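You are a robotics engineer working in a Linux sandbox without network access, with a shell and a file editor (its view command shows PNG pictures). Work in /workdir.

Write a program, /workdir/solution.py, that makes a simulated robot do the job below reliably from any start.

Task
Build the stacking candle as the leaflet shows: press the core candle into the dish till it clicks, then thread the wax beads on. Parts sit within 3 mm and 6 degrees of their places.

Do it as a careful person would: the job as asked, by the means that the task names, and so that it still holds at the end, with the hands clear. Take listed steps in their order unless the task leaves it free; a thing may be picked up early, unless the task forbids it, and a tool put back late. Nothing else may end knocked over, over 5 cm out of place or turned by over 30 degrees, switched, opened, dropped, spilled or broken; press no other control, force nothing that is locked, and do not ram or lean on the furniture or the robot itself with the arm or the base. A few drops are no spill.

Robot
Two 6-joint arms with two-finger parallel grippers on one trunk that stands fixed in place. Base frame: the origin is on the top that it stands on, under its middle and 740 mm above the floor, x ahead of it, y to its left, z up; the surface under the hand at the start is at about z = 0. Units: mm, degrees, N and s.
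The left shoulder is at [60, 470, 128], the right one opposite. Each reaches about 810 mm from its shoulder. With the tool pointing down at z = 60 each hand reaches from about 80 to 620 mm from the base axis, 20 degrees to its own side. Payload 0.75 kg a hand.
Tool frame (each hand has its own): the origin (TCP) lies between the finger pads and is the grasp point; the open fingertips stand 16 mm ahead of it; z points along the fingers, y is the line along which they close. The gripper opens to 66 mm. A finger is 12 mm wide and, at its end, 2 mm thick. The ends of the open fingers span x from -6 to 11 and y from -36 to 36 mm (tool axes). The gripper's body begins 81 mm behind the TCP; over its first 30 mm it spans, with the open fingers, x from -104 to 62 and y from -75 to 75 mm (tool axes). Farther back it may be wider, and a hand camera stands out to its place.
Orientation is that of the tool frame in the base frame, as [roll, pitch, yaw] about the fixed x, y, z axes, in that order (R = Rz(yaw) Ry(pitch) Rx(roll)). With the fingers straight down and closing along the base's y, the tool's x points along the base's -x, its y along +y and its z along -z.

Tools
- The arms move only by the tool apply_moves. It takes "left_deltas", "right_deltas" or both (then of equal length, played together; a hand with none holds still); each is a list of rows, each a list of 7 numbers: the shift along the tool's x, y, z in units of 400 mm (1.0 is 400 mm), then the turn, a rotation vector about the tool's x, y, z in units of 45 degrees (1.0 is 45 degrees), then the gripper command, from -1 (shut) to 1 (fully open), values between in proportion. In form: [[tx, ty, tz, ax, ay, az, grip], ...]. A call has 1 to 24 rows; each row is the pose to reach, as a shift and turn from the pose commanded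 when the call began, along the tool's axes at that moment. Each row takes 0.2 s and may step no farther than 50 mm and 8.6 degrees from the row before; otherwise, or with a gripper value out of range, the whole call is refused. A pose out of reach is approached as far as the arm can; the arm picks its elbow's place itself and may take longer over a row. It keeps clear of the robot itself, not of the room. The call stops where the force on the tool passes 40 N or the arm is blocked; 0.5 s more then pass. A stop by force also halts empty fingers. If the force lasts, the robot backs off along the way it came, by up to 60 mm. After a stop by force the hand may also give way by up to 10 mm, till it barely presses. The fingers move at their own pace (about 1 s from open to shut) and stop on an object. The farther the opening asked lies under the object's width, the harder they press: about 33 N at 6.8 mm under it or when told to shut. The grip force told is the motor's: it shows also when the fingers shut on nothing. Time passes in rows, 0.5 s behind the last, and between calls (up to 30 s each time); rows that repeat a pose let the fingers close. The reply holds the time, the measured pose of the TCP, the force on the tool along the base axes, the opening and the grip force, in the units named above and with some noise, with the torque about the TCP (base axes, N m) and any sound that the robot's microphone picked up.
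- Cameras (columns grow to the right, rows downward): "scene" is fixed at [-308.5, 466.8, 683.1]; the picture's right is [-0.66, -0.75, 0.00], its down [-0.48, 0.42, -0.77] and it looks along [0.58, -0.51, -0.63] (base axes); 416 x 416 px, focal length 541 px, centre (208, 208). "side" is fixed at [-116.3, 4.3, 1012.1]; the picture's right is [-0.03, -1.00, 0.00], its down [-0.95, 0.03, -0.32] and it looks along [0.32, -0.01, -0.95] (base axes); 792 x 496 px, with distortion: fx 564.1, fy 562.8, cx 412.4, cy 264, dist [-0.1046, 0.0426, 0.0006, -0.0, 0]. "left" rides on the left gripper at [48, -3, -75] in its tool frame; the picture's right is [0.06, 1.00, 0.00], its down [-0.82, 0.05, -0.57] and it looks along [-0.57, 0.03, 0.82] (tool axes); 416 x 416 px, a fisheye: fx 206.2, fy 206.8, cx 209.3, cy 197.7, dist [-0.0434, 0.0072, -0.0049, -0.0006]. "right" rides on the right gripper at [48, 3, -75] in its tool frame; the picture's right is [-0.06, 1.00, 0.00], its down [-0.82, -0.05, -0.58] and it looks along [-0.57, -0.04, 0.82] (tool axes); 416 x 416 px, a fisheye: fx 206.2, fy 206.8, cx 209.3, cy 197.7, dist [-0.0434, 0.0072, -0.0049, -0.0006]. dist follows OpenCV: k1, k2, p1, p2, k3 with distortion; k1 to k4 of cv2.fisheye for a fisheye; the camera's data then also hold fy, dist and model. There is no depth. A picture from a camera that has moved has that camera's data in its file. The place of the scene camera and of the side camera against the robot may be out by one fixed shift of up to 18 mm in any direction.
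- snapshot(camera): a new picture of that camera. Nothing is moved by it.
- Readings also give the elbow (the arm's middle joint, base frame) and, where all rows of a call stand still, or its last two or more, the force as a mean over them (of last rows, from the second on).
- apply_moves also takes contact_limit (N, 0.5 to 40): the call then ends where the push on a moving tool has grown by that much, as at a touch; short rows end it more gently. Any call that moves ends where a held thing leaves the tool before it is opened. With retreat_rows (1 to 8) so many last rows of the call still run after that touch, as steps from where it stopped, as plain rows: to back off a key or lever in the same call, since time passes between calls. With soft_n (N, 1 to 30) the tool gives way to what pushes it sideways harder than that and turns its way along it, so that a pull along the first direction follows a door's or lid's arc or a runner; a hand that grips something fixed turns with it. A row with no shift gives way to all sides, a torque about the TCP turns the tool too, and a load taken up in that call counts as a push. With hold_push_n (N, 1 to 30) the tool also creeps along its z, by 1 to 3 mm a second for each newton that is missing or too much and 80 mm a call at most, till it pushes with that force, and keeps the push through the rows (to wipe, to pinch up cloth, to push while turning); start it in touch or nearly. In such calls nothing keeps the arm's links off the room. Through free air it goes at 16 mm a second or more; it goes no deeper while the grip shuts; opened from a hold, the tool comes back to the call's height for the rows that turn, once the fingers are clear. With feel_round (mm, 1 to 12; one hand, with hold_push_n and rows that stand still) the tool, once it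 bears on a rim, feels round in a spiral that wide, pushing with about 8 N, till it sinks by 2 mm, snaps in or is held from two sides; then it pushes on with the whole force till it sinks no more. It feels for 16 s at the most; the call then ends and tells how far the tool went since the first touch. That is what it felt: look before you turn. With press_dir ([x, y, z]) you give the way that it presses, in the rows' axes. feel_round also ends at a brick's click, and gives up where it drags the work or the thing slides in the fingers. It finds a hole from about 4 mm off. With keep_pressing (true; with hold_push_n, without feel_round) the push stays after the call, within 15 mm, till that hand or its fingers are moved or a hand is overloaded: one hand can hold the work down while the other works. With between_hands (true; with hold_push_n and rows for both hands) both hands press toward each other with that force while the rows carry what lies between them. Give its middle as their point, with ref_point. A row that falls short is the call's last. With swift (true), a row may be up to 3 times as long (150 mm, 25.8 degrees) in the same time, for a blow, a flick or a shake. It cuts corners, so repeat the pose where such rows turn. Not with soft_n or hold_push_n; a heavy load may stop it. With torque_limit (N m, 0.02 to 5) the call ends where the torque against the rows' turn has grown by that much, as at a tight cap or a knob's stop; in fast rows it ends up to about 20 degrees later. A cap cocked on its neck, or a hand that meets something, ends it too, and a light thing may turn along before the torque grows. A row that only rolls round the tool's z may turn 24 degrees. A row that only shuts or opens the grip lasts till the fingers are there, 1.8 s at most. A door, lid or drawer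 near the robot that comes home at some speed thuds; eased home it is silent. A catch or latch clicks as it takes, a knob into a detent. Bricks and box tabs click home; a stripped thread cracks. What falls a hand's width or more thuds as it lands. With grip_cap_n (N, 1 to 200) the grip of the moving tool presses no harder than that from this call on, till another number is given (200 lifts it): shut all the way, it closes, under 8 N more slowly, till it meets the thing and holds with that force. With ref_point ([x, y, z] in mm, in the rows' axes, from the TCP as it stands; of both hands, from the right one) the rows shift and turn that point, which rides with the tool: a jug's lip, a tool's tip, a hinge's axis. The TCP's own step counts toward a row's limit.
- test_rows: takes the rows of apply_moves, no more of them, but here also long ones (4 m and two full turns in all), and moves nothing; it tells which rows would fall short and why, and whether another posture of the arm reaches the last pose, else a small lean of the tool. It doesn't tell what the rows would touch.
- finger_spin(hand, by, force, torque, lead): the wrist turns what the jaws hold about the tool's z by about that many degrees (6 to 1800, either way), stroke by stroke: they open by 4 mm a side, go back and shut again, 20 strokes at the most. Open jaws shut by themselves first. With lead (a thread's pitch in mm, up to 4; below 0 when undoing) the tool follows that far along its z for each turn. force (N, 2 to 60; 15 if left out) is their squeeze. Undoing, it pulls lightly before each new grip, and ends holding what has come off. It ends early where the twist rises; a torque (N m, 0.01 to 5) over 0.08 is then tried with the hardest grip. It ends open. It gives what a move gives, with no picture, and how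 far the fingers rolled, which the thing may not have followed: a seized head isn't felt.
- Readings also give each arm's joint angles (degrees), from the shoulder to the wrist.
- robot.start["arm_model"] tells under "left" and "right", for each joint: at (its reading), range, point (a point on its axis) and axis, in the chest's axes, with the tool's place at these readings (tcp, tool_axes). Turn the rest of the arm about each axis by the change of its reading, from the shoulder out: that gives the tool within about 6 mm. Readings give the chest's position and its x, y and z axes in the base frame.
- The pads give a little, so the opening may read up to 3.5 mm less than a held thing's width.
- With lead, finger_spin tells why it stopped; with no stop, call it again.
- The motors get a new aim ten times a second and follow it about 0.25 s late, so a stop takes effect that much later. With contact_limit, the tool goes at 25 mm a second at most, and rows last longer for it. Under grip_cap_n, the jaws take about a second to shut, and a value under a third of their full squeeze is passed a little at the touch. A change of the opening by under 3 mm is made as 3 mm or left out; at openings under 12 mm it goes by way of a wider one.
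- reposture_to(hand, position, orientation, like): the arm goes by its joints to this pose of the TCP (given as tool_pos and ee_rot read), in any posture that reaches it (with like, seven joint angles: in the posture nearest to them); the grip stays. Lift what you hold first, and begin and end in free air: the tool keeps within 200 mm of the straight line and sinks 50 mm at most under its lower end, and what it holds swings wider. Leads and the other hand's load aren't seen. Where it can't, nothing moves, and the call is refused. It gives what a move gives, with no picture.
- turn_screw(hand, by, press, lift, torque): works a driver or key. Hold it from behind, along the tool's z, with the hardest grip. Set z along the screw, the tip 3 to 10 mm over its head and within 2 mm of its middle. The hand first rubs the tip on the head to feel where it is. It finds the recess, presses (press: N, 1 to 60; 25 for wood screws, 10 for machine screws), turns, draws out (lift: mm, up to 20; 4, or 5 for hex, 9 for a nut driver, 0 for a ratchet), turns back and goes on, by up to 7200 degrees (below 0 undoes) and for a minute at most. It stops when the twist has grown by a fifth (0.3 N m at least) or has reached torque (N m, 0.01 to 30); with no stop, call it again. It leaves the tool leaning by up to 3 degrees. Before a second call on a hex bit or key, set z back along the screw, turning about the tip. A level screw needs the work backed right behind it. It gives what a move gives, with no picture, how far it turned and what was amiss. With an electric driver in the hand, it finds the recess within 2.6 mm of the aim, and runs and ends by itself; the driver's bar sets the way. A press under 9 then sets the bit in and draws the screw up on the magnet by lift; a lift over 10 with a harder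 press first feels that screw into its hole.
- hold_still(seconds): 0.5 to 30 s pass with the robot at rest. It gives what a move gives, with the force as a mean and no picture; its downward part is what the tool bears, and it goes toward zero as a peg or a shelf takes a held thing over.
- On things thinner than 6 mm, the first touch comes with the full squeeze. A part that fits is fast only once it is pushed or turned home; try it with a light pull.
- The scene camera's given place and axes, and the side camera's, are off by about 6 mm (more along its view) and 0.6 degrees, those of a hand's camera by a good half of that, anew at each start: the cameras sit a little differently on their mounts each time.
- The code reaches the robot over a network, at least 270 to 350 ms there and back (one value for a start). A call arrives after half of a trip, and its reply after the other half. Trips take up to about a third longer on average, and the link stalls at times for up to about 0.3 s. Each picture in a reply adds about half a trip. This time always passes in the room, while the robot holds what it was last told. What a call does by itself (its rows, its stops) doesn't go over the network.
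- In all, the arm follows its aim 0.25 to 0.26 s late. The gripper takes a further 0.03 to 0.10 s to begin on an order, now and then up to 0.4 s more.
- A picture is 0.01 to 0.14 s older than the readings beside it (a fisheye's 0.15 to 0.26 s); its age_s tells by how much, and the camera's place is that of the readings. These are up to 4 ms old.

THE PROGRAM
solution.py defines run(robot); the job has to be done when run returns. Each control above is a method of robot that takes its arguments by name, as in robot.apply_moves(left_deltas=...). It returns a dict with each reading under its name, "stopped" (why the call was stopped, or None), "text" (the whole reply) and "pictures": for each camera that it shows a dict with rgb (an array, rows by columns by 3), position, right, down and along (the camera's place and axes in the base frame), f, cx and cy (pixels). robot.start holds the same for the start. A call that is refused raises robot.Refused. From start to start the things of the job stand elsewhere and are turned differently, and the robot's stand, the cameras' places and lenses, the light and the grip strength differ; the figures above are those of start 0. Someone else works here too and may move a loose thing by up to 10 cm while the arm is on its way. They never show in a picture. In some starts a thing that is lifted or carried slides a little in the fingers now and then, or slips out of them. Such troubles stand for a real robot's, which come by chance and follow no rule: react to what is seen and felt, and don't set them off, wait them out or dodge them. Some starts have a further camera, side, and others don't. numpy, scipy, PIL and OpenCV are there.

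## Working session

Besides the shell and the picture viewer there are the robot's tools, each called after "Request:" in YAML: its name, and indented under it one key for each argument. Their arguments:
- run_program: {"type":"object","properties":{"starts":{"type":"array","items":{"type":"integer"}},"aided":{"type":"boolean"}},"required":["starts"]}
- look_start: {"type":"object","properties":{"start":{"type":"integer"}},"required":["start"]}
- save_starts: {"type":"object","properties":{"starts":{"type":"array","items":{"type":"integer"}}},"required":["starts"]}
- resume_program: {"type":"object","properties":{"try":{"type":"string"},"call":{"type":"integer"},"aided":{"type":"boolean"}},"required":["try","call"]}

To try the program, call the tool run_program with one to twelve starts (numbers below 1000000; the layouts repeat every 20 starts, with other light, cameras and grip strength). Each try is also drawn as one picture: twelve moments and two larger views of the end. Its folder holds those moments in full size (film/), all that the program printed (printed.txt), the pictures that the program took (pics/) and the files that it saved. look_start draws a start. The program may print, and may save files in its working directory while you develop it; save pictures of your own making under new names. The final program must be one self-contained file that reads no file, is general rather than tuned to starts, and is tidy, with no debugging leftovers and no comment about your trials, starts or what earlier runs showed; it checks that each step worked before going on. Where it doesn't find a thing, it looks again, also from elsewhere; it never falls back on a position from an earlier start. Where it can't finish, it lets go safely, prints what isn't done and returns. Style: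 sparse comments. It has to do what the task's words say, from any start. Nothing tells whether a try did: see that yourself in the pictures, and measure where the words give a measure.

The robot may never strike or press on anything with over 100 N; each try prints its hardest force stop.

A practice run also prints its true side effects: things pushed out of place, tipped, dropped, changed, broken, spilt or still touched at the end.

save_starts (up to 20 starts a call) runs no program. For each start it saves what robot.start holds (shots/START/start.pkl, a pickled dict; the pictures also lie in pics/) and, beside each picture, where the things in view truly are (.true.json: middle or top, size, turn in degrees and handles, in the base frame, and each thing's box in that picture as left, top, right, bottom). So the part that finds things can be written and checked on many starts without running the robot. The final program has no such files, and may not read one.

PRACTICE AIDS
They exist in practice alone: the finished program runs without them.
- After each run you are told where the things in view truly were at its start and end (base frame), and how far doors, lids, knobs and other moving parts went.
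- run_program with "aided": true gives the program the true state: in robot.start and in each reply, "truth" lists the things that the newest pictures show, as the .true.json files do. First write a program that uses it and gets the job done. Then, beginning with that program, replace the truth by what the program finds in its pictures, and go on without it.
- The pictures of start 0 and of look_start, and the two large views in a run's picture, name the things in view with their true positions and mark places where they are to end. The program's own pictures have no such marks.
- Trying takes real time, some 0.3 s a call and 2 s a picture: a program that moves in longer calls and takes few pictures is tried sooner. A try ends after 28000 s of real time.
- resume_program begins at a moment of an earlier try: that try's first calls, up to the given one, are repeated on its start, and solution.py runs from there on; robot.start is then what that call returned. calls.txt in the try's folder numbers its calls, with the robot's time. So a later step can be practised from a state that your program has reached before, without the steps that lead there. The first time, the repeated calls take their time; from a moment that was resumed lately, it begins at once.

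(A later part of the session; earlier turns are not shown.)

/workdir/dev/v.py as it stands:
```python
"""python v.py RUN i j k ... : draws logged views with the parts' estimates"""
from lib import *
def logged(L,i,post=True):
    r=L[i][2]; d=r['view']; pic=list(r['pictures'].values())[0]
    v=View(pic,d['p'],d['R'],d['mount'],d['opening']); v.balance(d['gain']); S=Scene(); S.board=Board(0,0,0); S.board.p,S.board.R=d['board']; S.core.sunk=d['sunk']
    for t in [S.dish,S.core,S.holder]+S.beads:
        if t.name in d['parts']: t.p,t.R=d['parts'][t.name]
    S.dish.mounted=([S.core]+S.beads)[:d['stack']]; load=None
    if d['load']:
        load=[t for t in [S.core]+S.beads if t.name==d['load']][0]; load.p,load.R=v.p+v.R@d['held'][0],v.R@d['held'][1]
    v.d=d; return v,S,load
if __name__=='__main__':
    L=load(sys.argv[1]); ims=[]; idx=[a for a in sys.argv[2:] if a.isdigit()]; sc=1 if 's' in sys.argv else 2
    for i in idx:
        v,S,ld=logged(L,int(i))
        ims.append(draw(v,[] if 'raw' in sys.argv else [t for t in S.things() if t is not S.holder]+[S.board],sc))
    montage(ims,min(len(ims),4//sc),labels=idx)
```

Request:
run_program:
  starts: [0,63,21,45]
  aided: true

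```text
start 0: the program ran to its end; ended at 694 s after 344 calls; force stops 0; side effects: none; picture: runs/017_start0/film.png
truly, at the start (base frame, mm): candle dish middle [296.0, 50.0, 26.0], turned -97.0 degrees; pink fluted bead middle [371.0, -245.0, 20.0], turned -133.0 degrees; yellow hexagon bead middle [252.0, -121.0, 21.0], turned -3.0 degrees; green ball bead middle [170.0, 33.0, 29.0], turned 17.0 degrees; white disc bead middle [162.0, 257.0, 14.0], turned -56.0 degrees; purple square bead middle [207.0, -237.0, 13.0], turned -10.0 degrees; orange disc bead middle [280.0, 248.0, 19.0], turned -170.0 degrees; blue cone bead middle [409.0, -60.0, 25.0], turned -139.0 degrees; core candle middle [381.0, 171.0, 113.0], turned -97.0 degrees; grooved post middle [408.0, -395.0, 81.0], turned -90.0 degrees; grooved post middle [348.0, -395.0, 81.0], turned -90.0 degrees; grooved post middle [288.0, -395.0, 81.0], turned -90.0 degrees; lantern roof middle [368.0, -520.0, 40.0], turned -90.0 degrees; grooved post middle [228.0, -395.0, 81.0], turned -90.0 degrees; beeswax candle middle [233.0, -480.0, 43.0], turned -90.0 degrees; candle cup middle [233.0, -570.0, 24.0], turned -90.0 degrees
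truly, at the end (base frame, mm): candle dish middle [296.0, 50.0, 26.0], turned -97.0 degrees; pink fluted bead middle [296.0, 49.0, 53.0], turned -15.0 degrees; yellow hexagon bead middle [296.0, 49.0, 75.0], turned 23.0 degrees; green ball bead middle [296.0, 50.0, 102.0], turned -10.0 degrees; white disc bead middle [296.0, 49.0, 128.0], turned 7.0 degrees; purple square bead middle [297.0, 49.0, 149.0], turned 83.0 degrees; orange disc bead middle [297.0, 50.0, 170.0], turned 140.0 degrees; blue cone bead middle [296.0, 50.0, 192.0], turned -54.0 degrees; core candle middle [296.0, 50.0, 126.0], turned -128.0 degrees; grooved post middle [288.0, -395.0, 81.0], turned -90.0 degrees; grooved post middle [348.0, -395.0, 81.0], turned -90.0 degrees; grooved post middle [228.0, -395.0, 81.0], turned -90.0 degrees; grooved post middle [408.0, -395.0, 81.0], turned -90.0 degrees; beeswax candle middle [233.0, -480.0, 43.0], turned -90.0 degrees; lantern roof middle [368.0, -520.0, 40.0], turned -90.0 degrees; candle cup middle [233.0, -570.0, 24.0], turned -90.0 degrees
220 Mishap: a pose is out of the left arm's reach.
344 The stacking candle is built.
344 calls 345 cpu 20

start 63: the program ran to its end; ended at 788 s after 391 calls; force stops 0; side effects: none; picture: runs/017_start63/film.png
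truly, at the start (base frame, mm): candle dish middle [279.0, 30.0, 26.0], turned -86.0 degrees; pink fluted bead middle [254.0, -265.0, 18.0], turned 16.0 degrees; yellow hexagon bead middle [135.0, -47.0, 18.0], turned -62.0 degrees; green ball bead middle [254.0, 164.0, 29.0], turned -65.0 degrees; white disc bead middle [340.0, 325.0, 15.0], turned -175.0 degrees; purple square bead middle [219.0, -110.0, 24.0], turned -167.0 degrees; orange disc bead middle [140.0, 142.0, 19.0], turned -141.0 degrees; blue cone bead middle [382.0, 78.0, 25.0], turned -39.0 degrees; core candle middle [339.0, 165.0, 113.0], turned -86.0 degrees; stacking candle work board middle [279.0, 30.0, 17.0], turned -86.0 degrees; stacking candle leaflet middle [568.0, -48.0, 133.0], turned -88.0 degrees; grooved post middle [288.0, -395.0, 81.0], turned -90.0 degrees; grooved post middle [348.0, -395.0, 81.0], turned -90.0 degrees; grooved post middle [228.0, -395.0, 81.0], turned -90.0 degrees; grooved post middle [408.0, -395.0, 81.0], turned -90.0 degrees
truly, at the end (base frame, mm): candle dish middle [279.0, 30.0, 26.0], turned -86.0 degrees; pink fluted bead middle [279.0, 30.0, 53.0], turned 96.0 degrees; yellow hexagon bead middle [279.0, 30.0, 75.0], turned 153.0 degrees; green ball bead middle [279.0, 31.0, 102.0], turned -100.0 degrees; white disc bead middle [280.0, 30.0, 128.0], turned -37.0 degrees; purple square bead middle [279.0, 31.0, 149.0], turned -85.0 degrees; orange disc bead middle [279.0, 29.0, 170.0], turned 4.0 degrees; blue cone bead middle [279.0, 29.0, 192.0], turned -86.0 degrees; core candle middle [279.0, 30.0, 126.0], turned 124.0 degrees; grooved post middle [408.0, -395.0, 81.0], turned -90.0 degrees; grooved post middle [348.0, -395.0, 81.0], turned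 -90.0 degrees; grooved post middle [288.0, -395.0, 81.0], turned -90.0 degrees; grooved post middle [228.0, -395.0, 81.0], turned -90.0 degrees; lantern roof middle [368.0, -520.0, 40.0], turned -90.0 degrees; beeswax candle middle [233.0, -480.0, 43.0], turned -90.0 degrees; candle cup middle [233.0, -570.0, 24.0], turned -90.0 degrees
123 Mishap: the pink fluted bead left the fingers.
391 The stacking candle is built.
391 calls 392 cpu 22

start 21: the program ran to its end; ended at 652 s after 311 calls; force stops 0; side effects: none; picture: runs/017_start21/film.png
truly, at the start (base frame, mm): candle dish middle [300.0, -41.0, 26.0], turned -89.0 degrees; pink fluted bead middle [382.0, -304.0, 23.0], turned 34.0 degrees; yellow hexagon bead middle [209.0, 299.0, 10.0], turned -140.0 degrees; green ball bead middle [180.0, -171.0, 29.0], turned -106.0 degrees; white disc bead middle [318.0, 263.0, 8.0], turned -179.0 degrees; purple square bead middle [299.0, -218.0, 24.0], turned 107.0 degrees; orange disc bead middle [154.0, -29.0, 17.0], turned 47.0 degrees; blue cone bead middle [299.0, 153.0, 25.0], turned -24.0 degrees; core candle middle [368.0, 90.0, 113.0], turned -89.0 degrees; stacking candle work board middle [300.0, -41.0, 17.0], turned -89.0 degrees; stacking candle leaflet middle [569.0, 56.0, 133.0], turned -92.0 degrees; grooved post middle [288.0, -395.0, 81.0], turned -90.0 degrees; grooved post middle [348.0, -395.0, 81.0], turned -90.0 degrees; grooved post middle [228.0, -395.0, 81.0], turned -90.0 degrees; grooved post middle [408.0, -395.0, 81.0], turned -90.0 degrees
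truly, at the end (base frame, mm): candle dish middle [299.0, -41.0, 26.0], turned -89.0 degrees; pink fluted bead middle [299.0, -41.0, 53.0], turned 108.0 degrees; yellow hexagon bead middle [299.0, -42.0, 75.0], turned 150.0 degrees; green ball bead middle [298.0, -41.0, 102.0], turned -94.0 degrees; white disc bead middle [299.0, -40.0, 128.0], turned 40.0 degrees; purple square bead middle [299.0, -41.0, 149.0], turned -179.0 degrees; orange disc bead middle [299.0, -41.0, 170.0], turned -113.0 degrees; blue cone bead middle [299.0, -40.0, 192.0], turned -75.0 degrees; core candle middle [299.0, -41.0, 126.0], turned 155.0 degrees; grooved post middle [228.0, -395.0, 81.0], turned -90.0 degrees; grooved post middle [288.0, -395.0, 81.0], turned -90.0 degrees; grooved post middle [348.0, -395.0, 81.0], turned -90.0 degrees; beeswax candle middle [233.0, -480.0, 43.0], turned -90.0 degrees; grooved post middle [408.0, -395.0, 81.0], turned -90.0 degrees; candle cup middle [233.0, -570.0, 24.0], turned -90.0 degrees; lantern roof middle [368.0, -520.0, 40.0], turned -90.0 degrees
215 Mishap: the purple square bead cannot be put in its place as it is held.
311 The stacking candle is built.
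311 calls 312 cpu 17

start 45: the program ran to its end; ended at 757 s after 359 calls; force stops 1, the hardest at 40 N; side effects: none; picture: runs/017_start45/film.png
truly, at the start (base frame, mm): candle dish middle [276.0, -50.0, 26.0], turned -93.0 degrees; pink fluted bead middle [352.0, -230.0, 23.0], turned -7.0 degrees; yellow hexagon bead middle [344.0, 244.0, 16.0], turned 93.0 degrees; green ball bead middle [107.0, -197.0, 18.0], turned -36.0 degrees; white disc bead middle [259.0, 309.0, 8.0], turned 100.0 degrees; purple square bead middle [343.0, -320.0, 24.0], turned -22.0 degrees; orange disc bead middle [299.0, 110.0, 19.0], turned 46.0 degrees; blue cone bead middle [425.0, -322.0, 14.0], turned -85.0 degrees; core candle middle [352.0, 77.0, 113.0], turned -93.0 degrees; grooved post middle [408.0, -395.0, 81.0], turned -90.0 degrees; grooved post middle [348.0, -395.0, 81.0], turned -90.0 degrees; grooved post middle [288.0, -395.0, 81.0], turned -90.0 degrees; lantern roof middle [368.0, -520.0, 40.0], turned -90.0 degrees; grooved post middle [228.0, -395.0, 81.0], turned -90.0 degrees; beeswax candle middle [233.0, -480.0, 43.0], turned -90.0 degrees; candle cup middle [233.0, -570.0, 24.0], turned -90.0 degrees
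truly, at the end (base frame, mm): candle dish middle [277.0, -50.0, 26.0], turned -93.0 degrees; pink fluted bead middle [277.0, -50.0, 53.0], turned 37.0 degrees; yellow hexagon bead middle [277.0, -50.0, 75.0], turned -31.0 degrees; green ball bead middle [276.0, -50.0, 102.0], turned 134.0 degrees; white disc bead middle [276.0, -51.0, 128.0], turned -81.0 degrees; purple square bead middle [277.0, -50.0, 149.0], turned -3.0 degrees; orange disc bead middle [277.0, -51.0, 170.0], turned 19.0 degrees; blue cone bead middle [276.0, -50.0, 192.0], turned -53.0 degrees; core candle middle [277.0, -50.0, 126.0], turned 148.0 degrees; grooved post middle [348.0, -395.0, 81.0], turned -90.0 degrees; grooved post middle [288.0, -395.0, 81.0], turned -90.0 degrees; grooved post middle [408.0, -395.0, 81.0], turned -90.0 degrees; grooved post middle [228.0, -395.0, 81.0], turned -90.0 degrees; beeswax candle middle [233.0, -480.0, 43.0], turned -90.0 degrees; lantern roof middle [368.0, -520.0, 40.0], turned -90.0 degrees; candle cup middle [233.0, -570.0, 24.0], turned -90.0 degrees
150 Mishap: the green ball bead is not where it was.
165 Mishap: the green ball bead is not where it was.
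174 Mishap: the green ball bead is not where it was.
325 Mishap: the right arm was stopped: stopped in row 9 (right hand): the force on the tool passed its limit at 40 N (the readings are from after the stop); the commanded pose is now the measured one.
359 The stacking candle is built.
359 calls 360 cpu 24
```

```bash
cd /workdir; cat > dev/tr.sh <<'E'
#!/bin/sh
# tr.sh RUN from to [pattern]
awk -v a=$2 -v b=$3 '$1+0>=a && $1+0<=b' /workdir/runs/$1/trace.txt | grep -E "${4:-.}" | tr -s ' ' | cut -c1-170
E
chmod +x dev/tr.sh; dev/tr.sh 017_start45 138 190; echo; dev/tr.sh 017_start45 312 335
```

```text
 138 look l ok [222.8 -16.8 186.1] az -34 t 45 shift [-0.1 0.1 -0.2]
 138 dish True 0.66 111.02 [272.7 -49.3 41.1] err [-0.7 0.1 0.1] tilt 0/0 true [277. -50. 26.]
 138 seat yellow True 0.69 49.80 [277. -49. 75.]
 138 plan green right [3.5 0. 9.5] tilt 40
 138 route l 2 [-14.2 -22.1 95.1 -0.8 96.2 10.4]
 140 route r 1 [ 62.9 10.9 108.1 19.2 85.1 -135.6]
 144 look r ok [ 135.5 -173.6 93.5] az -154 t 30 shift [0.1 0.2 0.3]
 144 update green True err [-1.1 1.1 -0.3] tilt 9/0 true [ 107. -197. 18.]
 144 plan green right [3.5 0. 9.5] tilt 40
 145 reach [ 110.4 -184.3 46.2] off [1. 1. 0.6] 0.4 F [1.1 0.7 2.4]
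 146 look r ok [ 111.3 -183.5 46.6] az -157 t 32 shift [-0. 0. 0.1]
 146 examine green 0.31 err [2.8 4.3 3.8] tilt 20/0 true [ 107. -197. 18.]
 148 reach [ 101.8 -185.8 31.8] off [ 0.1 -0.5 -0.3] 0.7 F [ 2. 5.9 -1.9]
 149 look r ok [ 102.2 -186.3 31.3] az -148 t 22 shift [ 0.1 0. -0.1]
 149 examine green 0.27 err [2.7 5.1 4.1] tilt 21/0 true [ 107. -197. 18.]
 150 reach [ 126.1 -171.4 100.8] off [ 1.9 0.3 -0.5] 0.4 F [-0.6 0.3 -3.4]
 150 PRINT Mishap: the green ball bead is not where it was.
 150 plan green right [3.5 0. 9.5] tilt 40
 150 route r 1 [ 68.9 6.5 109.6 13.5 80.9 -127.3]
 152 look r ok [ 124.4 -168.7 101.6] az -146 t 22 shift [ 0.2 -0.1 -0.1]
 152 update green True err [-0.4 1.2 0.1] tilt 3/0 true [ 107. -197. 18.]
 152 plan green right [3.5 0. 9.5] tilt 40
 152 route r 1 [ 52.7 8.2 115.9 29.6 80.5 -138.8]
 154 look r ok [ 145.8 -189.4 87.7] az -180 t 36 shift [-0.2 0.2 -0.2]
 154 update green True err [2.8 1.8 4.6] tilt 26/0 true [ 107. -197. 18.]
 154 plan green right [3.5 0. 9.5] tilt 40
 154 route r 1 [ 76.8 10.9 104.2 5.4 86.5 -129.5]
 156 look r ok [ 114.2 -160.8 100.3] az -114 t 24 shift [ 0.2 -0. 0.1]
 156 update green True err [0.8 3.5 1.8] tilt 5/0 true [ 107. -197. 18.]
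 156 plan green right [3.5 0. 9.5] tilt 40
 156 route r 1 [ 52.8 7. 116.6 29.8 79.5 -138.8]
 158 look r ok [ 147.3 -188.5 90.6] az 178 t 36 shift [ 0.2 -0.1 -0.1]
 158 update green True err [-0. 0.6 2.7] tilt 24/0 true [ 107. -197. 18.]
 158 plan green right [3.5 0. 9.5] tilt 40
 158 route r 1 [ 75.7 10.4 105.2 7.1 85.7 -131.4]
 160 look r ok [ 113.1 -163. 99.2] az -119 t 23 shift [ 0.2 -0.1 -0. ]
 160 update green True err [0.2 2.5 0.7] tilt 9/0 true [ 107. -197. 18.]
 160 plan green right [3.5 0. 9.5] tilt 40
 160 route r 1 [ 61.5 10.8 108.8 20.9 84.3 -138.5]
 162 look r ok [ 138.1 -173.9 93. ] az -159 t 31 shift [-0. -0.1 0.2]
 162 update green True err [-1.1 1.2 -0.3] tilt 9/0 true [ 107. -197. 18.]
 162 plan green right [3.5 0. 9.5] tilt 40
 163 reach [ 110.3 -184.3 46.3] off [-1.1 -0.3 0.1] 0.3 F [0.6 0.7 2.5]
 164 look r ok [ 109.1 -184.5 46.2] az -158 t 32 shift [-0. 0. 0.]
 164 examine green 0.29 err [2.2 4.1 4.1] tilt 21/0 true [ 107. -197. 18.]
 165 reach [ 146. -169.5 109.8] off [ 1.6 -1.4 -1.8] 0.3 F [-0.5 -0.8 -4.1]
 165 PRINT Mishap: the green ball bead is not where it was.
 165 plan green right [3.5 0. 9.5] tilt 40
 165 route r 1 [ 73.8 12.7 102.7 8.6 88. -134. ]
 167 look r ok [ 118.9 -157.5 99.1] az -124 t 26 shift [-0.2 0. 0. ]
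 167 update green True err [0.3 3. 0.9] tilt 10/0 true [ 107. -197. 18.]
 167 plan green right [3.5 0. 9.5] tilt 40
 168 reach [ 136.8 -173.7 93.3] off [-0. 1. 0.8] 0.3 F [ 2.3 4.4 -0.1]
 169 look r ok [ 136.8 -172.8 94.3] az -159 t 31 shift [-0.1 -0. 0.2]
 169 examine green 0.58 err [-1.4 1.1 -0.5] tilt 10/0 true [ 107. -197. 18.]
 170 reach [ 109.7 -184.3 46.2] off [-0.1 -0.4 -1.4] 0.3 F [0.8 0.8 2.3]
 171 look r ok [ 109.6 -184.6 44.8] az -157 t 32 shift [-0.1 0. 0.1]
 171 examine green 0.47 err [-1.7 1.4 -0.7] tilt 0/0 true [ 107. -197. 18.]
 172 reach [ 100.6 -188.8 26.8] off [ 0.1 -0.6 0.1] 0.1 F [0.6 2.1 1.9]
 173 look r ok [ 100.8 -189.4 27.1] az -164 t 40 shift [-0.1 -0.1 0.2]
 173 examine green 0.05 err [0.8 2.7 2.7] tilt 1/0 true [ 107. -197. 18.]
 174 reach [ 147. -176.1 84.6] off [ 0.9 -0. 0.2] 0.3 F [-1.4 -0.4 -4.2]
 174 PRINT Mishap: the green ball bead is not where it was.
 174 plan green right [3.5 0. 9.5] tilt 40
 174 route r 1 [ 57. 15.4 106.4 25.1 88.8 -145.3]
 176 look r ok [ 147.7 -173.3 87.9] az -164 t 39 shift [ 0.1 -0.1 -0.1]
 176 seek green True [0.49, 0.09] [ 98.1 -189.8 17.9] err [-0.9 1.4 -0.1] tilt 10/0 true [ 107. -197. 18.]
 176 update green True err [-0.9 1.4 -0.1] tilt 10/0 true [ 107. -197. 18.]
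 176 plan green right [3.5 0. 9.5] tilt 40
 177 reach [ 136.2 -173.2 91.5] off [-0.9 -0.8 -0.4] 0.3 F [ 2.9 4.8 -1.7]
 178 look r ok [ 135.3 -174.1 91.3] az -157 t 32 shift [ 0.1 -0.1 0.1]
 178 examine green 0.47 err [0.6 2.3 1.3] tilt 11/0 true [ 107. -197. 18.]
 179 reach [ 111.4 -183.7 48.3] off [ 0.1 -0.8 0.8] 0.3 F [0.6 0.9 2.2]
 180 look r ok [ 111.2 -184.2 48.8] az -159 t 30 shift [-0.1 0.2 -0.2]
 180 examine green 0.32 err [3.5 4.7 5.1] tilt 22/0 true [ 107. -197. 18.]
 182 reach [ 102.1 -185.4 33.1] off [-1. -0. -0.3] 0.2 F [-0.7 -0.7 2. ]
 183 look r ok [ 101.3 -185.6 33. ] az -146 t 21 shift [ 0.1 0. -0. ]
 183 examine green 0.31 err [2.4 5.6 3.9] tilt 22/0 true [ 107. -197. 18.]
 184 grip 0 45.80
 185 reach [ 100.9 -186.2 60.7] off [0.3 0.9 0.2] 0.4 F [-0.5 0.2 -4.7]
 186 reach [ 100.9 -186.2 92.7] off [-0.6 -0.5 0.2] 0.2 F [-0.2 0.5 -4.3]
 187 look r ok [ 100.4 -186.7 92.9] az -146 t 21 shift [ 0.3 -0.2 0. ]
 187 held green 0.48 [-0.2 0.3 16.6] lean 18.3 err [-2.5 0.7 -0.5] tilt 18/0 true [ 106. -197. 78.]
 187 route r 2 [ 77.2 9.3 75.2 -31.4 80.1 68.6]

 312 grip 64.00 64.00
 313 reach [220.5 -23.5 233.6] off [-0.6 2. -5. ] 0.8 F [ 1. -1.8 -2.5]
 314 look l ok [219.8 -21.3 228.5] az -27 t 46 shift [ 0.1 0.2 -0. ]
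 314 dish True 0.44 37.30 [272.8 -49.6 41. ] err [-0.5 -0.1 -0. ] tilt 0/0 true [277. -50. 26.]
 314 seat orange True 0.64 43.14 [277. -51. 170.]
 314 plan blue c right [0.1 0. 7.9] tilt 65
 314 route l 2 [-14.2 -22.2 95.1 -0.8 96.1 10.4]
 316 route r 2 [ 52.3 5.8 124.9 -51.2 57.1 109.7]
 320 look r ok [ 359.4 -292.9 79.6] az -34 t 43 shift [0. 0.1 0.1]
 320 update blue c True err [-5.4 2.1 4.7] tilt 27/0 true [ 425. -322. 14.]
 320 plan blue c right [1.2 0. 8.4] tilt 65
 321 reach [ 365.5 -289.2 82. ] off [-0.3 0.5 -0.5] 0.3 F [-3.9 -4.6 0.7]
 322 look r ok [ 364.9 -288.9 81.3] az -38 t 41 shift [-0.2 -0.1 -0.2]
 322 examine blue c 0.62 err [-4.8 2.1 4.7] tilt 26/0 true [ 425. -322. 14.]
 323 reach [ 393.2 -311. 42. ] off [-0.1 0.4 0.2] 0.4 F [-0.2 2. 3.9]
 324 look r ok [ 393.4 -310.7 42.7] az -39 t 42 shift [ 0.1 -0.1 0.2]
 324 examine blue c 0.62 err [-1.9 -1.1 0.1] tilt 0/0 true [ 425. -322. 14.]
 325 STOP stopped in row 9 (right hand): the force on the tool passed its limit at 40 N (the readings are from after the stop); the commanded pose is now the measured one
 325 PRINT Mishap: the right arm was stopped: stopped in row 9 (right hand): the force on the tool passed its limit at 40 N (the readings are from after the stop); the co
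 325 plan blue c right [1.1 0. 6.6] tilt 40
 326 route r 2 [ 48.6 3.3 127.1 -50.8 50.9 112.9]
 329 look r ok [ 365.5 -301.6 77.5] az -29 t 40 shift [0. 0.1 0. ]
 329 update blue c True err [-2.1 -1.1 0. ] tilt 0/0 true [ 425. -322. 14.]
 329 plan blue c right [1.1 0. 6.6] tilt 40
 330 reach [ 395.5 -318.3 36.6] off [ 0.6 -0. 0.4] 0.3 F [-5.1 -3.6 1.6]
 331 look r ok [ 396.5 -318.1 37.2] az -29 t 40 shift [0.3 0.2 0.1]
 331 examine blue c 0.61 err [-1.8 -1.2 0.1] tilt 0/0 true [ 425. -322. 14.]
 332 reach [ 408.1 -325.3 19.9] off [-0. 0.7 0.1] 0.3 F [-4.4 -2.7 2.5]
 333 look r NOLOC [ 408.1 -324.6 20. ] az -29 t 40 shift [0.3 0.2 0.1]
 333 examine blue c 0.57 err [-2.1 -0.5 0.2] tilt 0/0 true [ 425. -322. 14.]
 334 grip 0 36.70
 335 reach [ 409.1 -324. 47.8] off [ 0.4 -1.6 -1.7] 0.6 F [-0.4 -0.4 -5.8]
```

View /workdir/runs/017_start45/film.png

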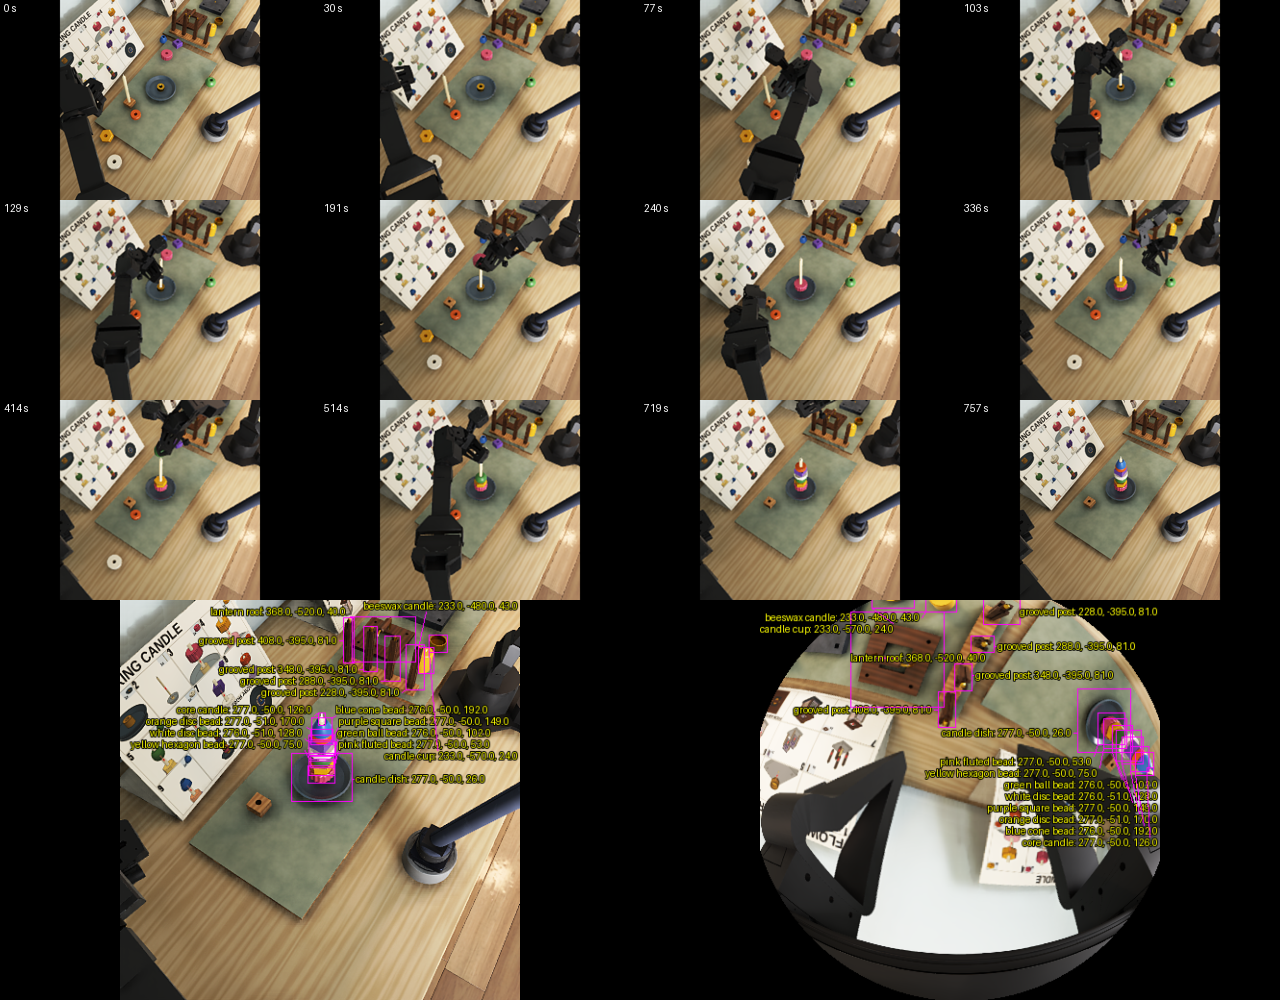

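```bash
cd /workdir/dev; python v.py 017_start45 144 171 173 320
```

```text
(no output)
```

View /tmp/m.png

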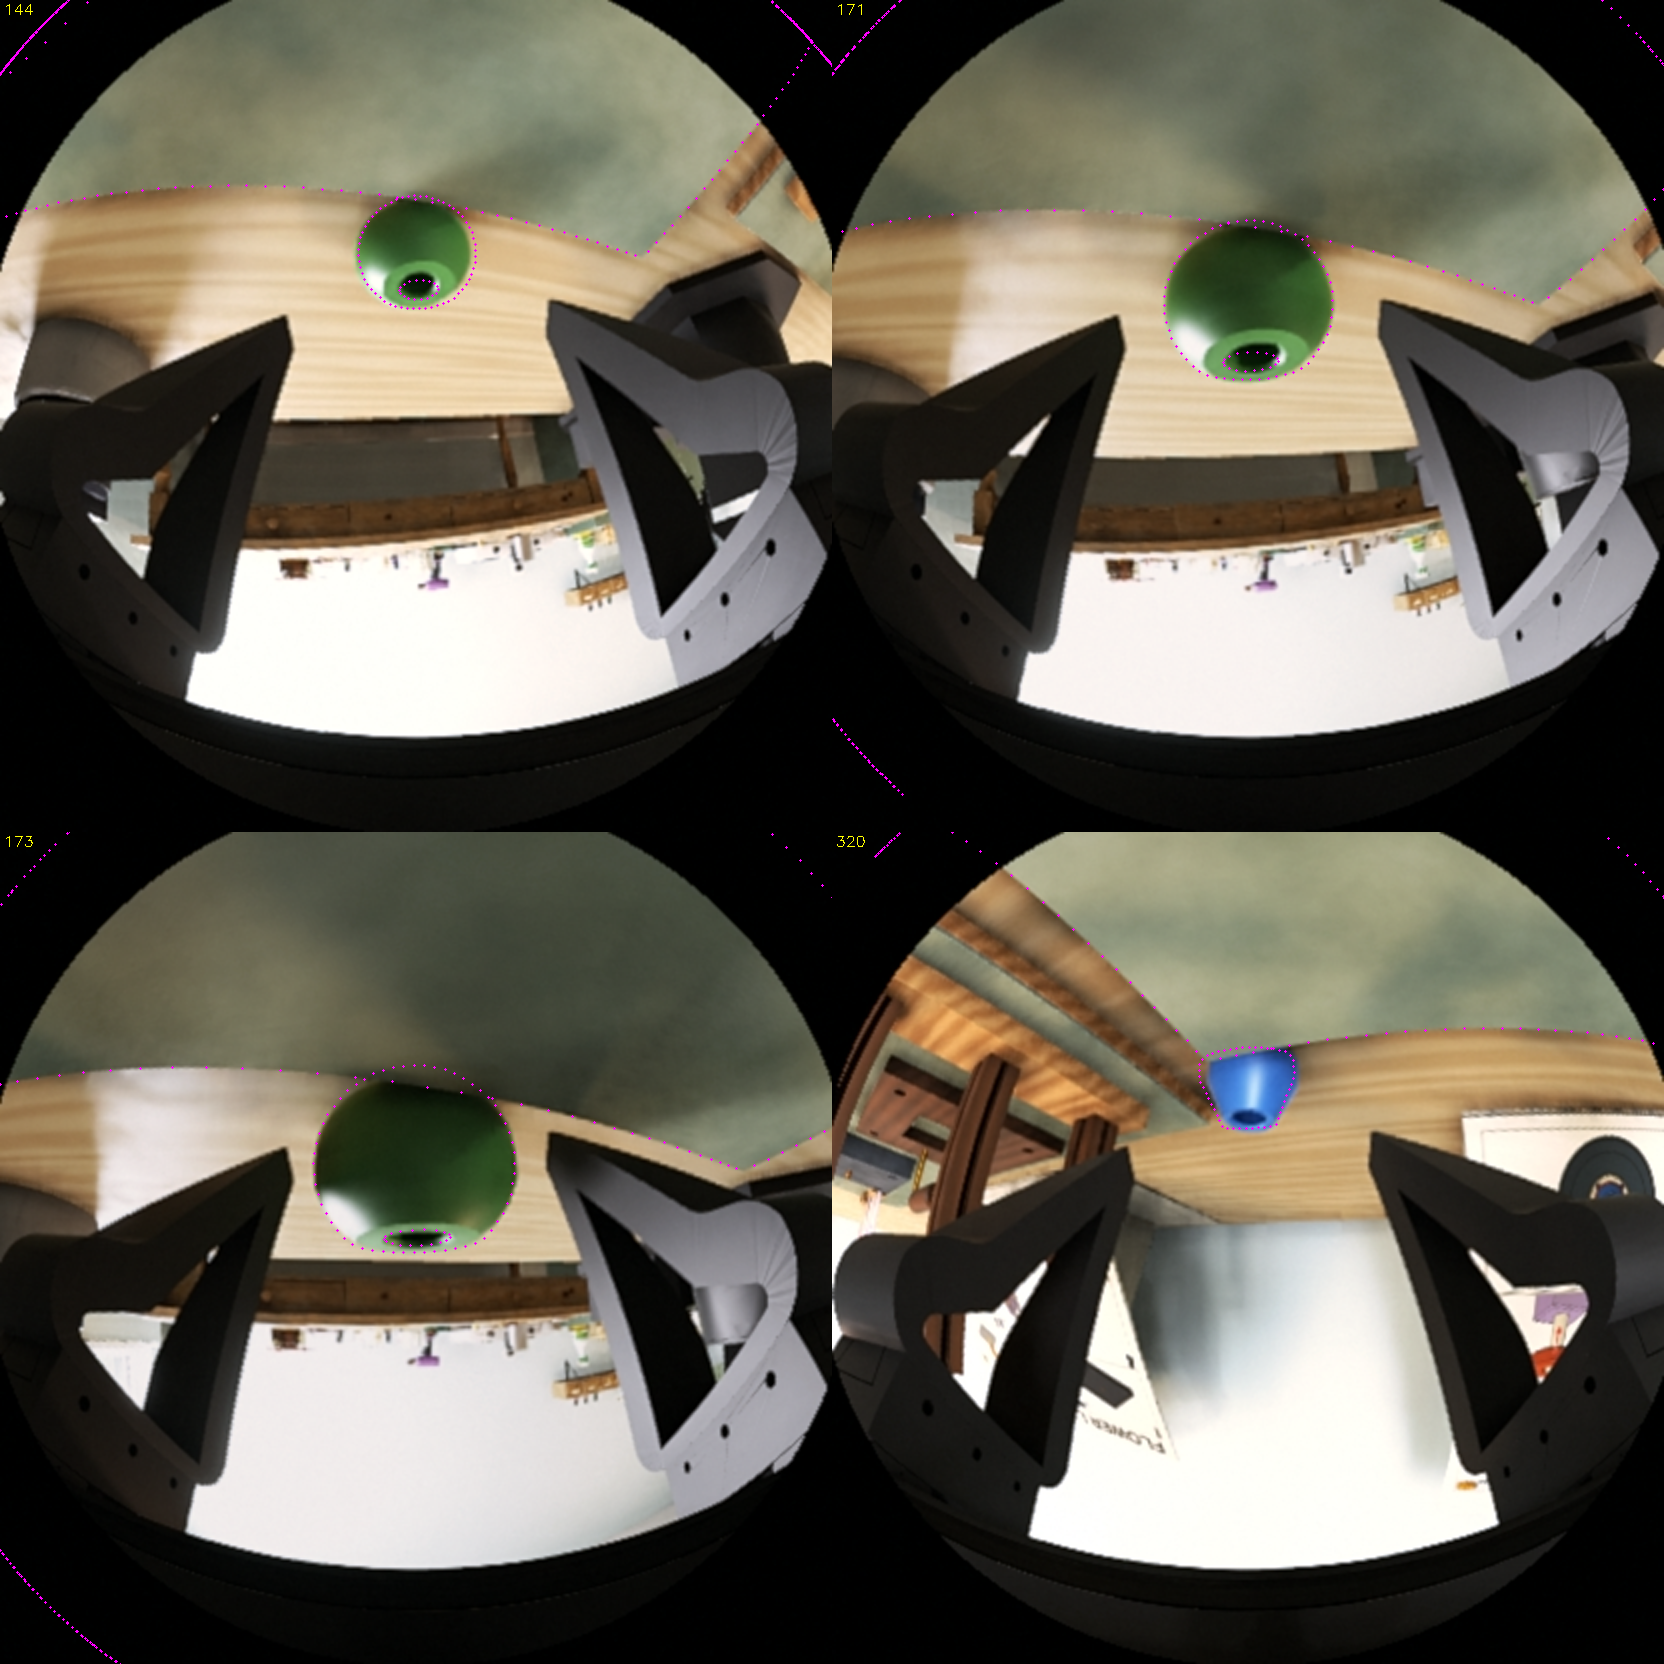

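```bash
cd /workdir; dev/tr.sh 017_start0 205 232 'plan|route|look|held|reach|PRINT|grip'; echo; dev/tr.sh 017_start21 203 228 'plan|route|look|held|PRINT|grip|examine'; echo; dev/tr.sh 017_start63 108 150 'plan|route|held|PRINT|grip|examine|HEARD|STOP|seek|seat'
```

```text
 205 reach [300.9 65.6 184.6] off [-0.1 0.8 -1. ] 0.3 F [ 2.4 -0.9 3.3]
 206 reach [300.9 65.6 169.5] off [ 0.2 0.6 -1. ] 0.3 F [ 2.1 -0.6 2.6]
 207 reach [300.9 65.6 154.5] off [-0.4 1.4 -1.9] 0.2 F [ 2. -0.9 3.2]
 208 reach [300.9 65.6 139.4] off [ 0.3 0.6 -0.4] 0.2 F [3. 0. 6.7]
 209 grip 66.00 66.10
 210 reach [323.8 108.7 196.6] off [ 1.1 -0.1 -5. ] 0.8 F [-1. 0.1 -4.1]
 211 look l ok [325. 108.5 190.8] az -119 t 40 shift [ 0.2 -0.3 -0.3]
 211 plan purple left [ 7.6 0. 12.4] tilt 55
 211 route l 3 [-68.7 42.4 72.6 -60.6 31. 77.7]
 215 look l ok [ 227.9 -154.2 65.8] az -100 t 55 shift [-0. 0.2 -0.2]
 215 plan purple left [ 7.6 0. 12.4] tilt 55
 216 reach [ 220.1 -200.4 38.9] off [-0.7 1.2 -2.9] 0.4 F [-4.7 11.6 2.1]
 217 look l ok [ 219.7 -199.8 36. ] az -100 t 55 shift [ 0.2 -0.1 -0.1]
 219 reach [ 217.3 -217.8 26.1] off [-0.2 0.1 -1.6] 0.3 F [-4. 11.3 1.3]
 220 look l ok [ 216.8 -217.3 24.7] az -100 t 55 shift [-0.1 0.2 0. ]
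 220 PRINT Mishap: a pose is out of the left arm's reach.
 220 plan purple right [ 4.3 0. 10.5] tilt 40
 220 route l 2 [-16.9 -17.4 91.3 -0. 97.6 8.2]
 224 route r 2 [ 97.6 -9.9 140.9 -46.7 65.3 146.4]
 227 look r ok [ 162.8 -224.5 88. ] az 2 t 39 shift [ 0.3 0.5 -0.2]
 227 plan purple left [ 5.3 0. 11.3] tilt 45
 227 route r 2 [ 10.8 -20.8 94.2 0.6 98.7 -16. ]
 229 route l 2 [-70.7 45.1 60.1 -32.2 40.2 48.3]

 203 route r 1 [ 65.5 22.2 92.1 -24.2 90.5 135. ]
 206 look r ok [ 351.8 -138.7 95.2] az -62 t 34 shift [ 0.2 0.3 -0.4]
 206 plan purple right [3.5 0. 9.5] tilt 34
 208 look r ok [ 363.7 -168.1 53. ] az -65 t 34 shift [-0.2 -0.2 -0.3]
 208 examine purple 0.86 err [-0.3 0.3 0. ] tilt 0/0 true [ 299. -218. 24.]
 211 look r ok [ 367. -178.3 32.6] az -65 t 34 shift [-0.4 -0.3 -0.2]
 211 examine purple 0.79 err [-0.6 -0. -0. ] tilt 0/0 true [ 299. -218. 24.]
 212 grip 0 35.00
 215 look r ok [ 368. -179. 90.6] az -64 t 35 shift [ 0. -0.1 0.2]
 215 held purple 0.87 [ 2.7 -0.3 7. ] lean 1.0 err [ 0.7 -0.2 0.2] tilt 1/0 true [ 298. -218. 83.]
 215 PRINT Mishap: the purple square bead cannot be put in its place as it is held.
 215 route r 1 [ 61.8 18.4 99.6 -26. 87.5 135.1]
 221 grip 58.00 58.10
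 222 plan purple right [3.5 0. 9.5] tilt 34
 222 route r 1 [ 65.2 22.6 91.3 -23.3 91.5 136.6]
 224 look r ok [ 349.7 -140.9 95.5] az -65 t 34 shift [ 0. 0.1 -0. ]
 224 plan purple right [3.5 0. 9.5] tilt 34
 226 look r ok [ 362.1 -167.4 52.4] az -66 t 34 shift [-0.1 -0.3 -0.1]
 226 examine purple 0.89 err [ 0.2 -0.1 -0. ] tilt 0/0 true [ 298. -219. 24.]
 228 look r ok [ 367.5 -179.5 33.9] az -65 t 34 shift [-0.1 -0.7 -0.1]
 228 examine purple 0.83 err [-0. -0.5 0. ] tilt 0/0 true [ 298. -219. 24.]

 108 seat core c True 0.76 88.68 [279. 30. 126.]
 108 plan pink f right [3.5 0. 9.5] tilt 45
 108 route l 2 [-14.9 -24.5 97. 0.2 96.4 10. ]
 111 route r 2 [ 66.8 7.2 113.1 -20.5 81.9 142.1]
 114 plan pink f right [3.5 0. 9.5] tilt 45
 116 examine pink f 0.88 err [-2.4 -0.6 0.7] tilt 17/16 true [ 254. -265. 18.]
 118 examine pink f 0.91 err [-2.2 -0.6 0.8] tilt 17/16 true [ 254. -265. 18.]
 119 grip 0 54.60
 122 held pink f 0.89 [ 3.4 -0.4 10.7] lean 16.4 err [-1.8 -1.3 -0.2] tilt 16/16 true [ 254. -265. 79.]
 122 route r 2 [ 52.2 22.4 60.9 40.2 77.4 -66.9]
 123 STOP stopped in row 13 (right hand): the held thing left the tool; the commanded pose is now the measured one
 123 PRINT Mishap: the pink fluted bead left the fingers.
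 124 grip 66.00 66.00
 126 route r 1 [ 47.2 27.3 65.3 36.6 82.6 -84.9]
 129 seat pink f False 0.00 0.00 [ 251. -189. 23.]
 129 route r 1 [ 64.7 3.6 100.1 4.3 40.7 -5.9]
 131 seat pink f False 0.00 0.20 [ 251. -189. 23.]
 131 route r 1 [ 47.2 27.2 65.5 36.8 82.8 -84.9]
 133 seat pink f False 0.00 0.13 [ 251. -189. 23.]
 133 route r 2 [ 29.7 7.5 63.6 0.9 109.2 -14. ]
 137 route r 1 [ 56.8 4.8 68.1 1. 107.3 48.1]
 139 route r 1 [ 46.6 -9.1 84.4 1.1 104.8 -52. ]
 142 seek pink f True [0.92, 0.26, 0.25, 0.3, 0.32, 0.34, 0.34] [ 185.9 -181.9 23. ] err [-1.2 -0.9 0. ] tilt 0/0 true [ 251. -189. 23.]
 142 plan pink f right [3.5 0. 9.5] tilt 40
 142 route r 1 [ 82.7 14.7 107.4 -33.5 82.1 131.5]
 145 plan pink f right [3.5 0. 9.5] tilt 40
 147 examine pink f 0.86 err [-1.1 -0.4 0.2] tilt 0/0 true [ 251. -189. 23.]
 149 examine pink f 0.81 err [-1.6 -0.4 0.2] tilt 0/0 true [ 251. -189. 23.]
 150 grip 0 54.10
```

```bash
cd /workdir; for s in 0 63 21 45; do echo == $s; awk '/plan pink/{exit} {print}' runs/017_start$s/trace.txt | grep -E 'held|press|HEARD|seat|miss' | tr -s ' ' | sed -e 's/true.*\] miss/miss/' -e 's/dish True.*miss/miss/' | cut -c1-110 | awk '/press/{n++; if(n%3!=1) next} {print}' | tail -22; done
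```

```text
== 0
 44 held core c 0.96 [15.1 0.3 23.9] lean 1.0 err [ 0.3 -0.5 1.2] tilt 1/1 true [381. 171. 170.]
 47 held core c 0.91 [14.7 0.4 23.7] lean 0.1 err [ 0.1 -0.5 2.6] tilt 0/1 true [296. 51. 165.]
 47 miss [ 0.7 0.7 24. ]
 51 held core c 0.93 [14.3 0.3 23.7] lean 0.2 err [0.3 0.2 2. ] tilt 0/1 true [296. 51. 153.]
 51 miss [ 1.1 1.4 11.4]
 55 held core c 0.92 [14.2 0.4 24. ] lean 0.2 err [-0.4 0.5 2.6] tilt 0/1 true [296. 49. 144.]
 55 miss [ 0.6 -0.7 2.9]
 57 held core c 0.92 [14.1 0.4 24. ] lean 0.2 err [-0.4 0.3 2.9] tilt 0/1 true [296. 49. 145.]
 57 miss [ 1. -0.9 4.2]
 58 held core c 0.90 [14. 0.4 24.1] lean 0.1 err [-0.4 0.2 3.1] tilt 0/1 true [296. 49. 145.]
 58 miss [ 0.8 -1. 4.4]
 59 held core c 0.90 [13.9 0.4 24.1] lean 0.2 err [-0.5 0.1 3.2] tilt 0/1 true [296. 49. 145.]
 59 miss [ 0.8 -1. 4.5]
 60 held core c 0.90 [13.9 0.4 24.1] lean 0.2 err [-1.2 -0.1 3.7] tilt 0/1 true [296. 49. 145.]
 60 miss [ 0.6 -1.1 5. ]
 65 press [295.5 64.3 157.1] F [-0.3 -5.5 10. ] 10.30 41.2
 68 press [296.8 65.9 156.7] F [-0.1 2.5 12.4] 10.30 41.2
 70 HEARD snap
 71 press [294.7 65.1 155.9] F [ 1.5 -4.6 1.1] 10.30 40.9
 74 seat core c True 0.74 86.58 [296. 50. 126.]
== 63
 75 miss [-0.7 -1.5 5.2]
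 76 held core c 0.73 [13.2 -0.1 24.3] lean 0.3 err [-1.9 -1.1 0.7] tilt 0/0 true [280. 30. 148.]
 76 miss [-0.7 -1.8 5.2]
 77 held core c 0.72 [13. -0.1 24.5] lean 0.3 err [-2. -1.3 0.7] tilt 0/0 true [280. 30. 148.]
 77 miss [-0.7 -2. 5.2]
 81 held core c 0.74 [12.8 -0. 24.6] lean 0.5 err [-2.3 -1.4 0.6] tilt 0/0 true [280. 35. 153.]
 81 miss [ 0.2 4.3 10.1]
 85 held core c 0.74 [12.6 0. 24.6] lean 0.2 err [-2.3 -1.7 0.8] tilt 0/0 true [282. 31. 154.]
 85 miss [ 1.3 -0.9 11.3]
 89 held core c 0.74 [12.7 0.1 25. ] lean 0.7 err [-2.1 -1.7 0.3] tilt 1/0 true [281. 33. 145.]
 89 miss [1.4 1.6 1.9]
 91 held core c 0.73 [12.1 0.1 24.9] lean 0.4 err [-1.8 -2.1 1.2] tilt 0/1 true [280. 33. 146.]
 91 miss [0.1 1.3 3.8]
 92 held core c 0.72 [11.8 0.1 25. ] lean 0.4 err [-2.9 -2.4 1.5] tilt 0/1 true [281. 33. 146.]
 92 miss [-0. 1.1 4. ]
 94 held core c 0.74 [11.6 0.1 25. ] lean 0.3 err [-2.2 -2.2 1.8] tilt 0/1 true [281. 32. 147.]
 94 miss [ 0.5 -0.2 5.4]
 99 press [253.2 36. 154.5] F [ 3. -1.3 5.7] 10.40 42.0
 102 press [252.5 34.7 154.1] F [ 1.4 -0.3 14.1] 10.40 42.6
 104 HEARD snap
 105 press [250.4 34.8 153.3] F [-2.8 2.3 -2.6] 10.40 42.0
 108 seat core c True 0.76 88.68 [279. 30. 126.]
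== 21
 40 held core c 0.68 [14.6 -0.1 23.4] lean 0.9 err [-0.1 0.5 1.9] tilt 1/0 true [368. 90. 168.]
 43 held core c 0.84 [12.5 -0.2 20.6] lean 0.4 err [-1.1 -2.4 4.2] tilt 0/1 true [304. -38. 165.]
 43 miss [ 3.6 1.8 25.6]
 45 held core c 0.85 [12.2 -0.2 19.6] lean 0.5 err [-0.3 -1.7 4.2] tilt 0/1 true [301. -39. 152.]
 45 miss [ 0.3 1. 12.6]
 49 held core c 0.86 [11.9 -0.2 19.6] lean 0.5 err [-0.4 -1.4 4.7] tilt 0/2 true [301. -40. 143.]
 49 miss [ 1.3 -0.7 4.1]
 51 held core c 0.86 [11.3 -0.2 19.2] lean 0.4 err [-0.2 -1.7 4.8] tilt 0/2 true [302. -39. 143.]
 51 miss [2.3 0.8 4.2]
 55 held core c 0.81 [11.4 -0.2 19.2] lean 0.3 err [-0.5 -1.8 5.1] tilt 0/2 true [300. -40. 144.]
 55 miss [ 0.1 -1.7 5.6]
 59 held core c 0.85 [11.2 -0.1 19.2] lean 0.2 err [-0.3 -1.6 5. ] tilt 0/2 true [301. -38. 141.]
 59 miss [0.1 0.8 2.5]
 64 press [345.6 -1.3 152.8] F [ 0.6 -1.4 7.8] 10.60 42.3
 67 HEARD snap
 67 press [345.4 -1.3 151.6] F [-1. -1.3 10.7] 10.60 42.2
 71 seat core c True 0.73 88.80 [300. -41. 126.]
== 45
 40 held core c 0.83 [16. -0.3 23.1] lean 0.4 err [-0.1 -0.5 1. ] tilt 0/1 true [353. 77. 167.]
 43 held core c 0.81 [15.7 -0.4 22.7] lean 0.6 err [-0.1 -1.7 1.3] tilt 1/0 true [278. -49. 166.]
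 43 miss [ 2.8 0.5 23.8]
 47 held core c 0.83 [15.6 -0.3 22.8] lean 0.4 err [-0.7 -2.9 2. ] tilt 0/0 true [278. -47. 152.]
 47 miss [ 1.6 1.8 10.5]
 51 held core c 0.84 [15.6 -0.3 22.9] lean 0.1 err [ 0.1 -3.1 1.6] tilt 0/0 true [276. -49. 145.]
 51 miss [-0.3 -0.7 3.1]
 56 press [275.1 -47.8 155.8] F [ 0.6 -0.9 5.7] 10.70 40.6
 59 press [275.3 -48.9 155.3] F [ 1.9 -3.6 13.2] 10.70 40.8
 60 HEARD snap
 64 seat core c True 0.88 106.16 [276. -50. 126.]
```

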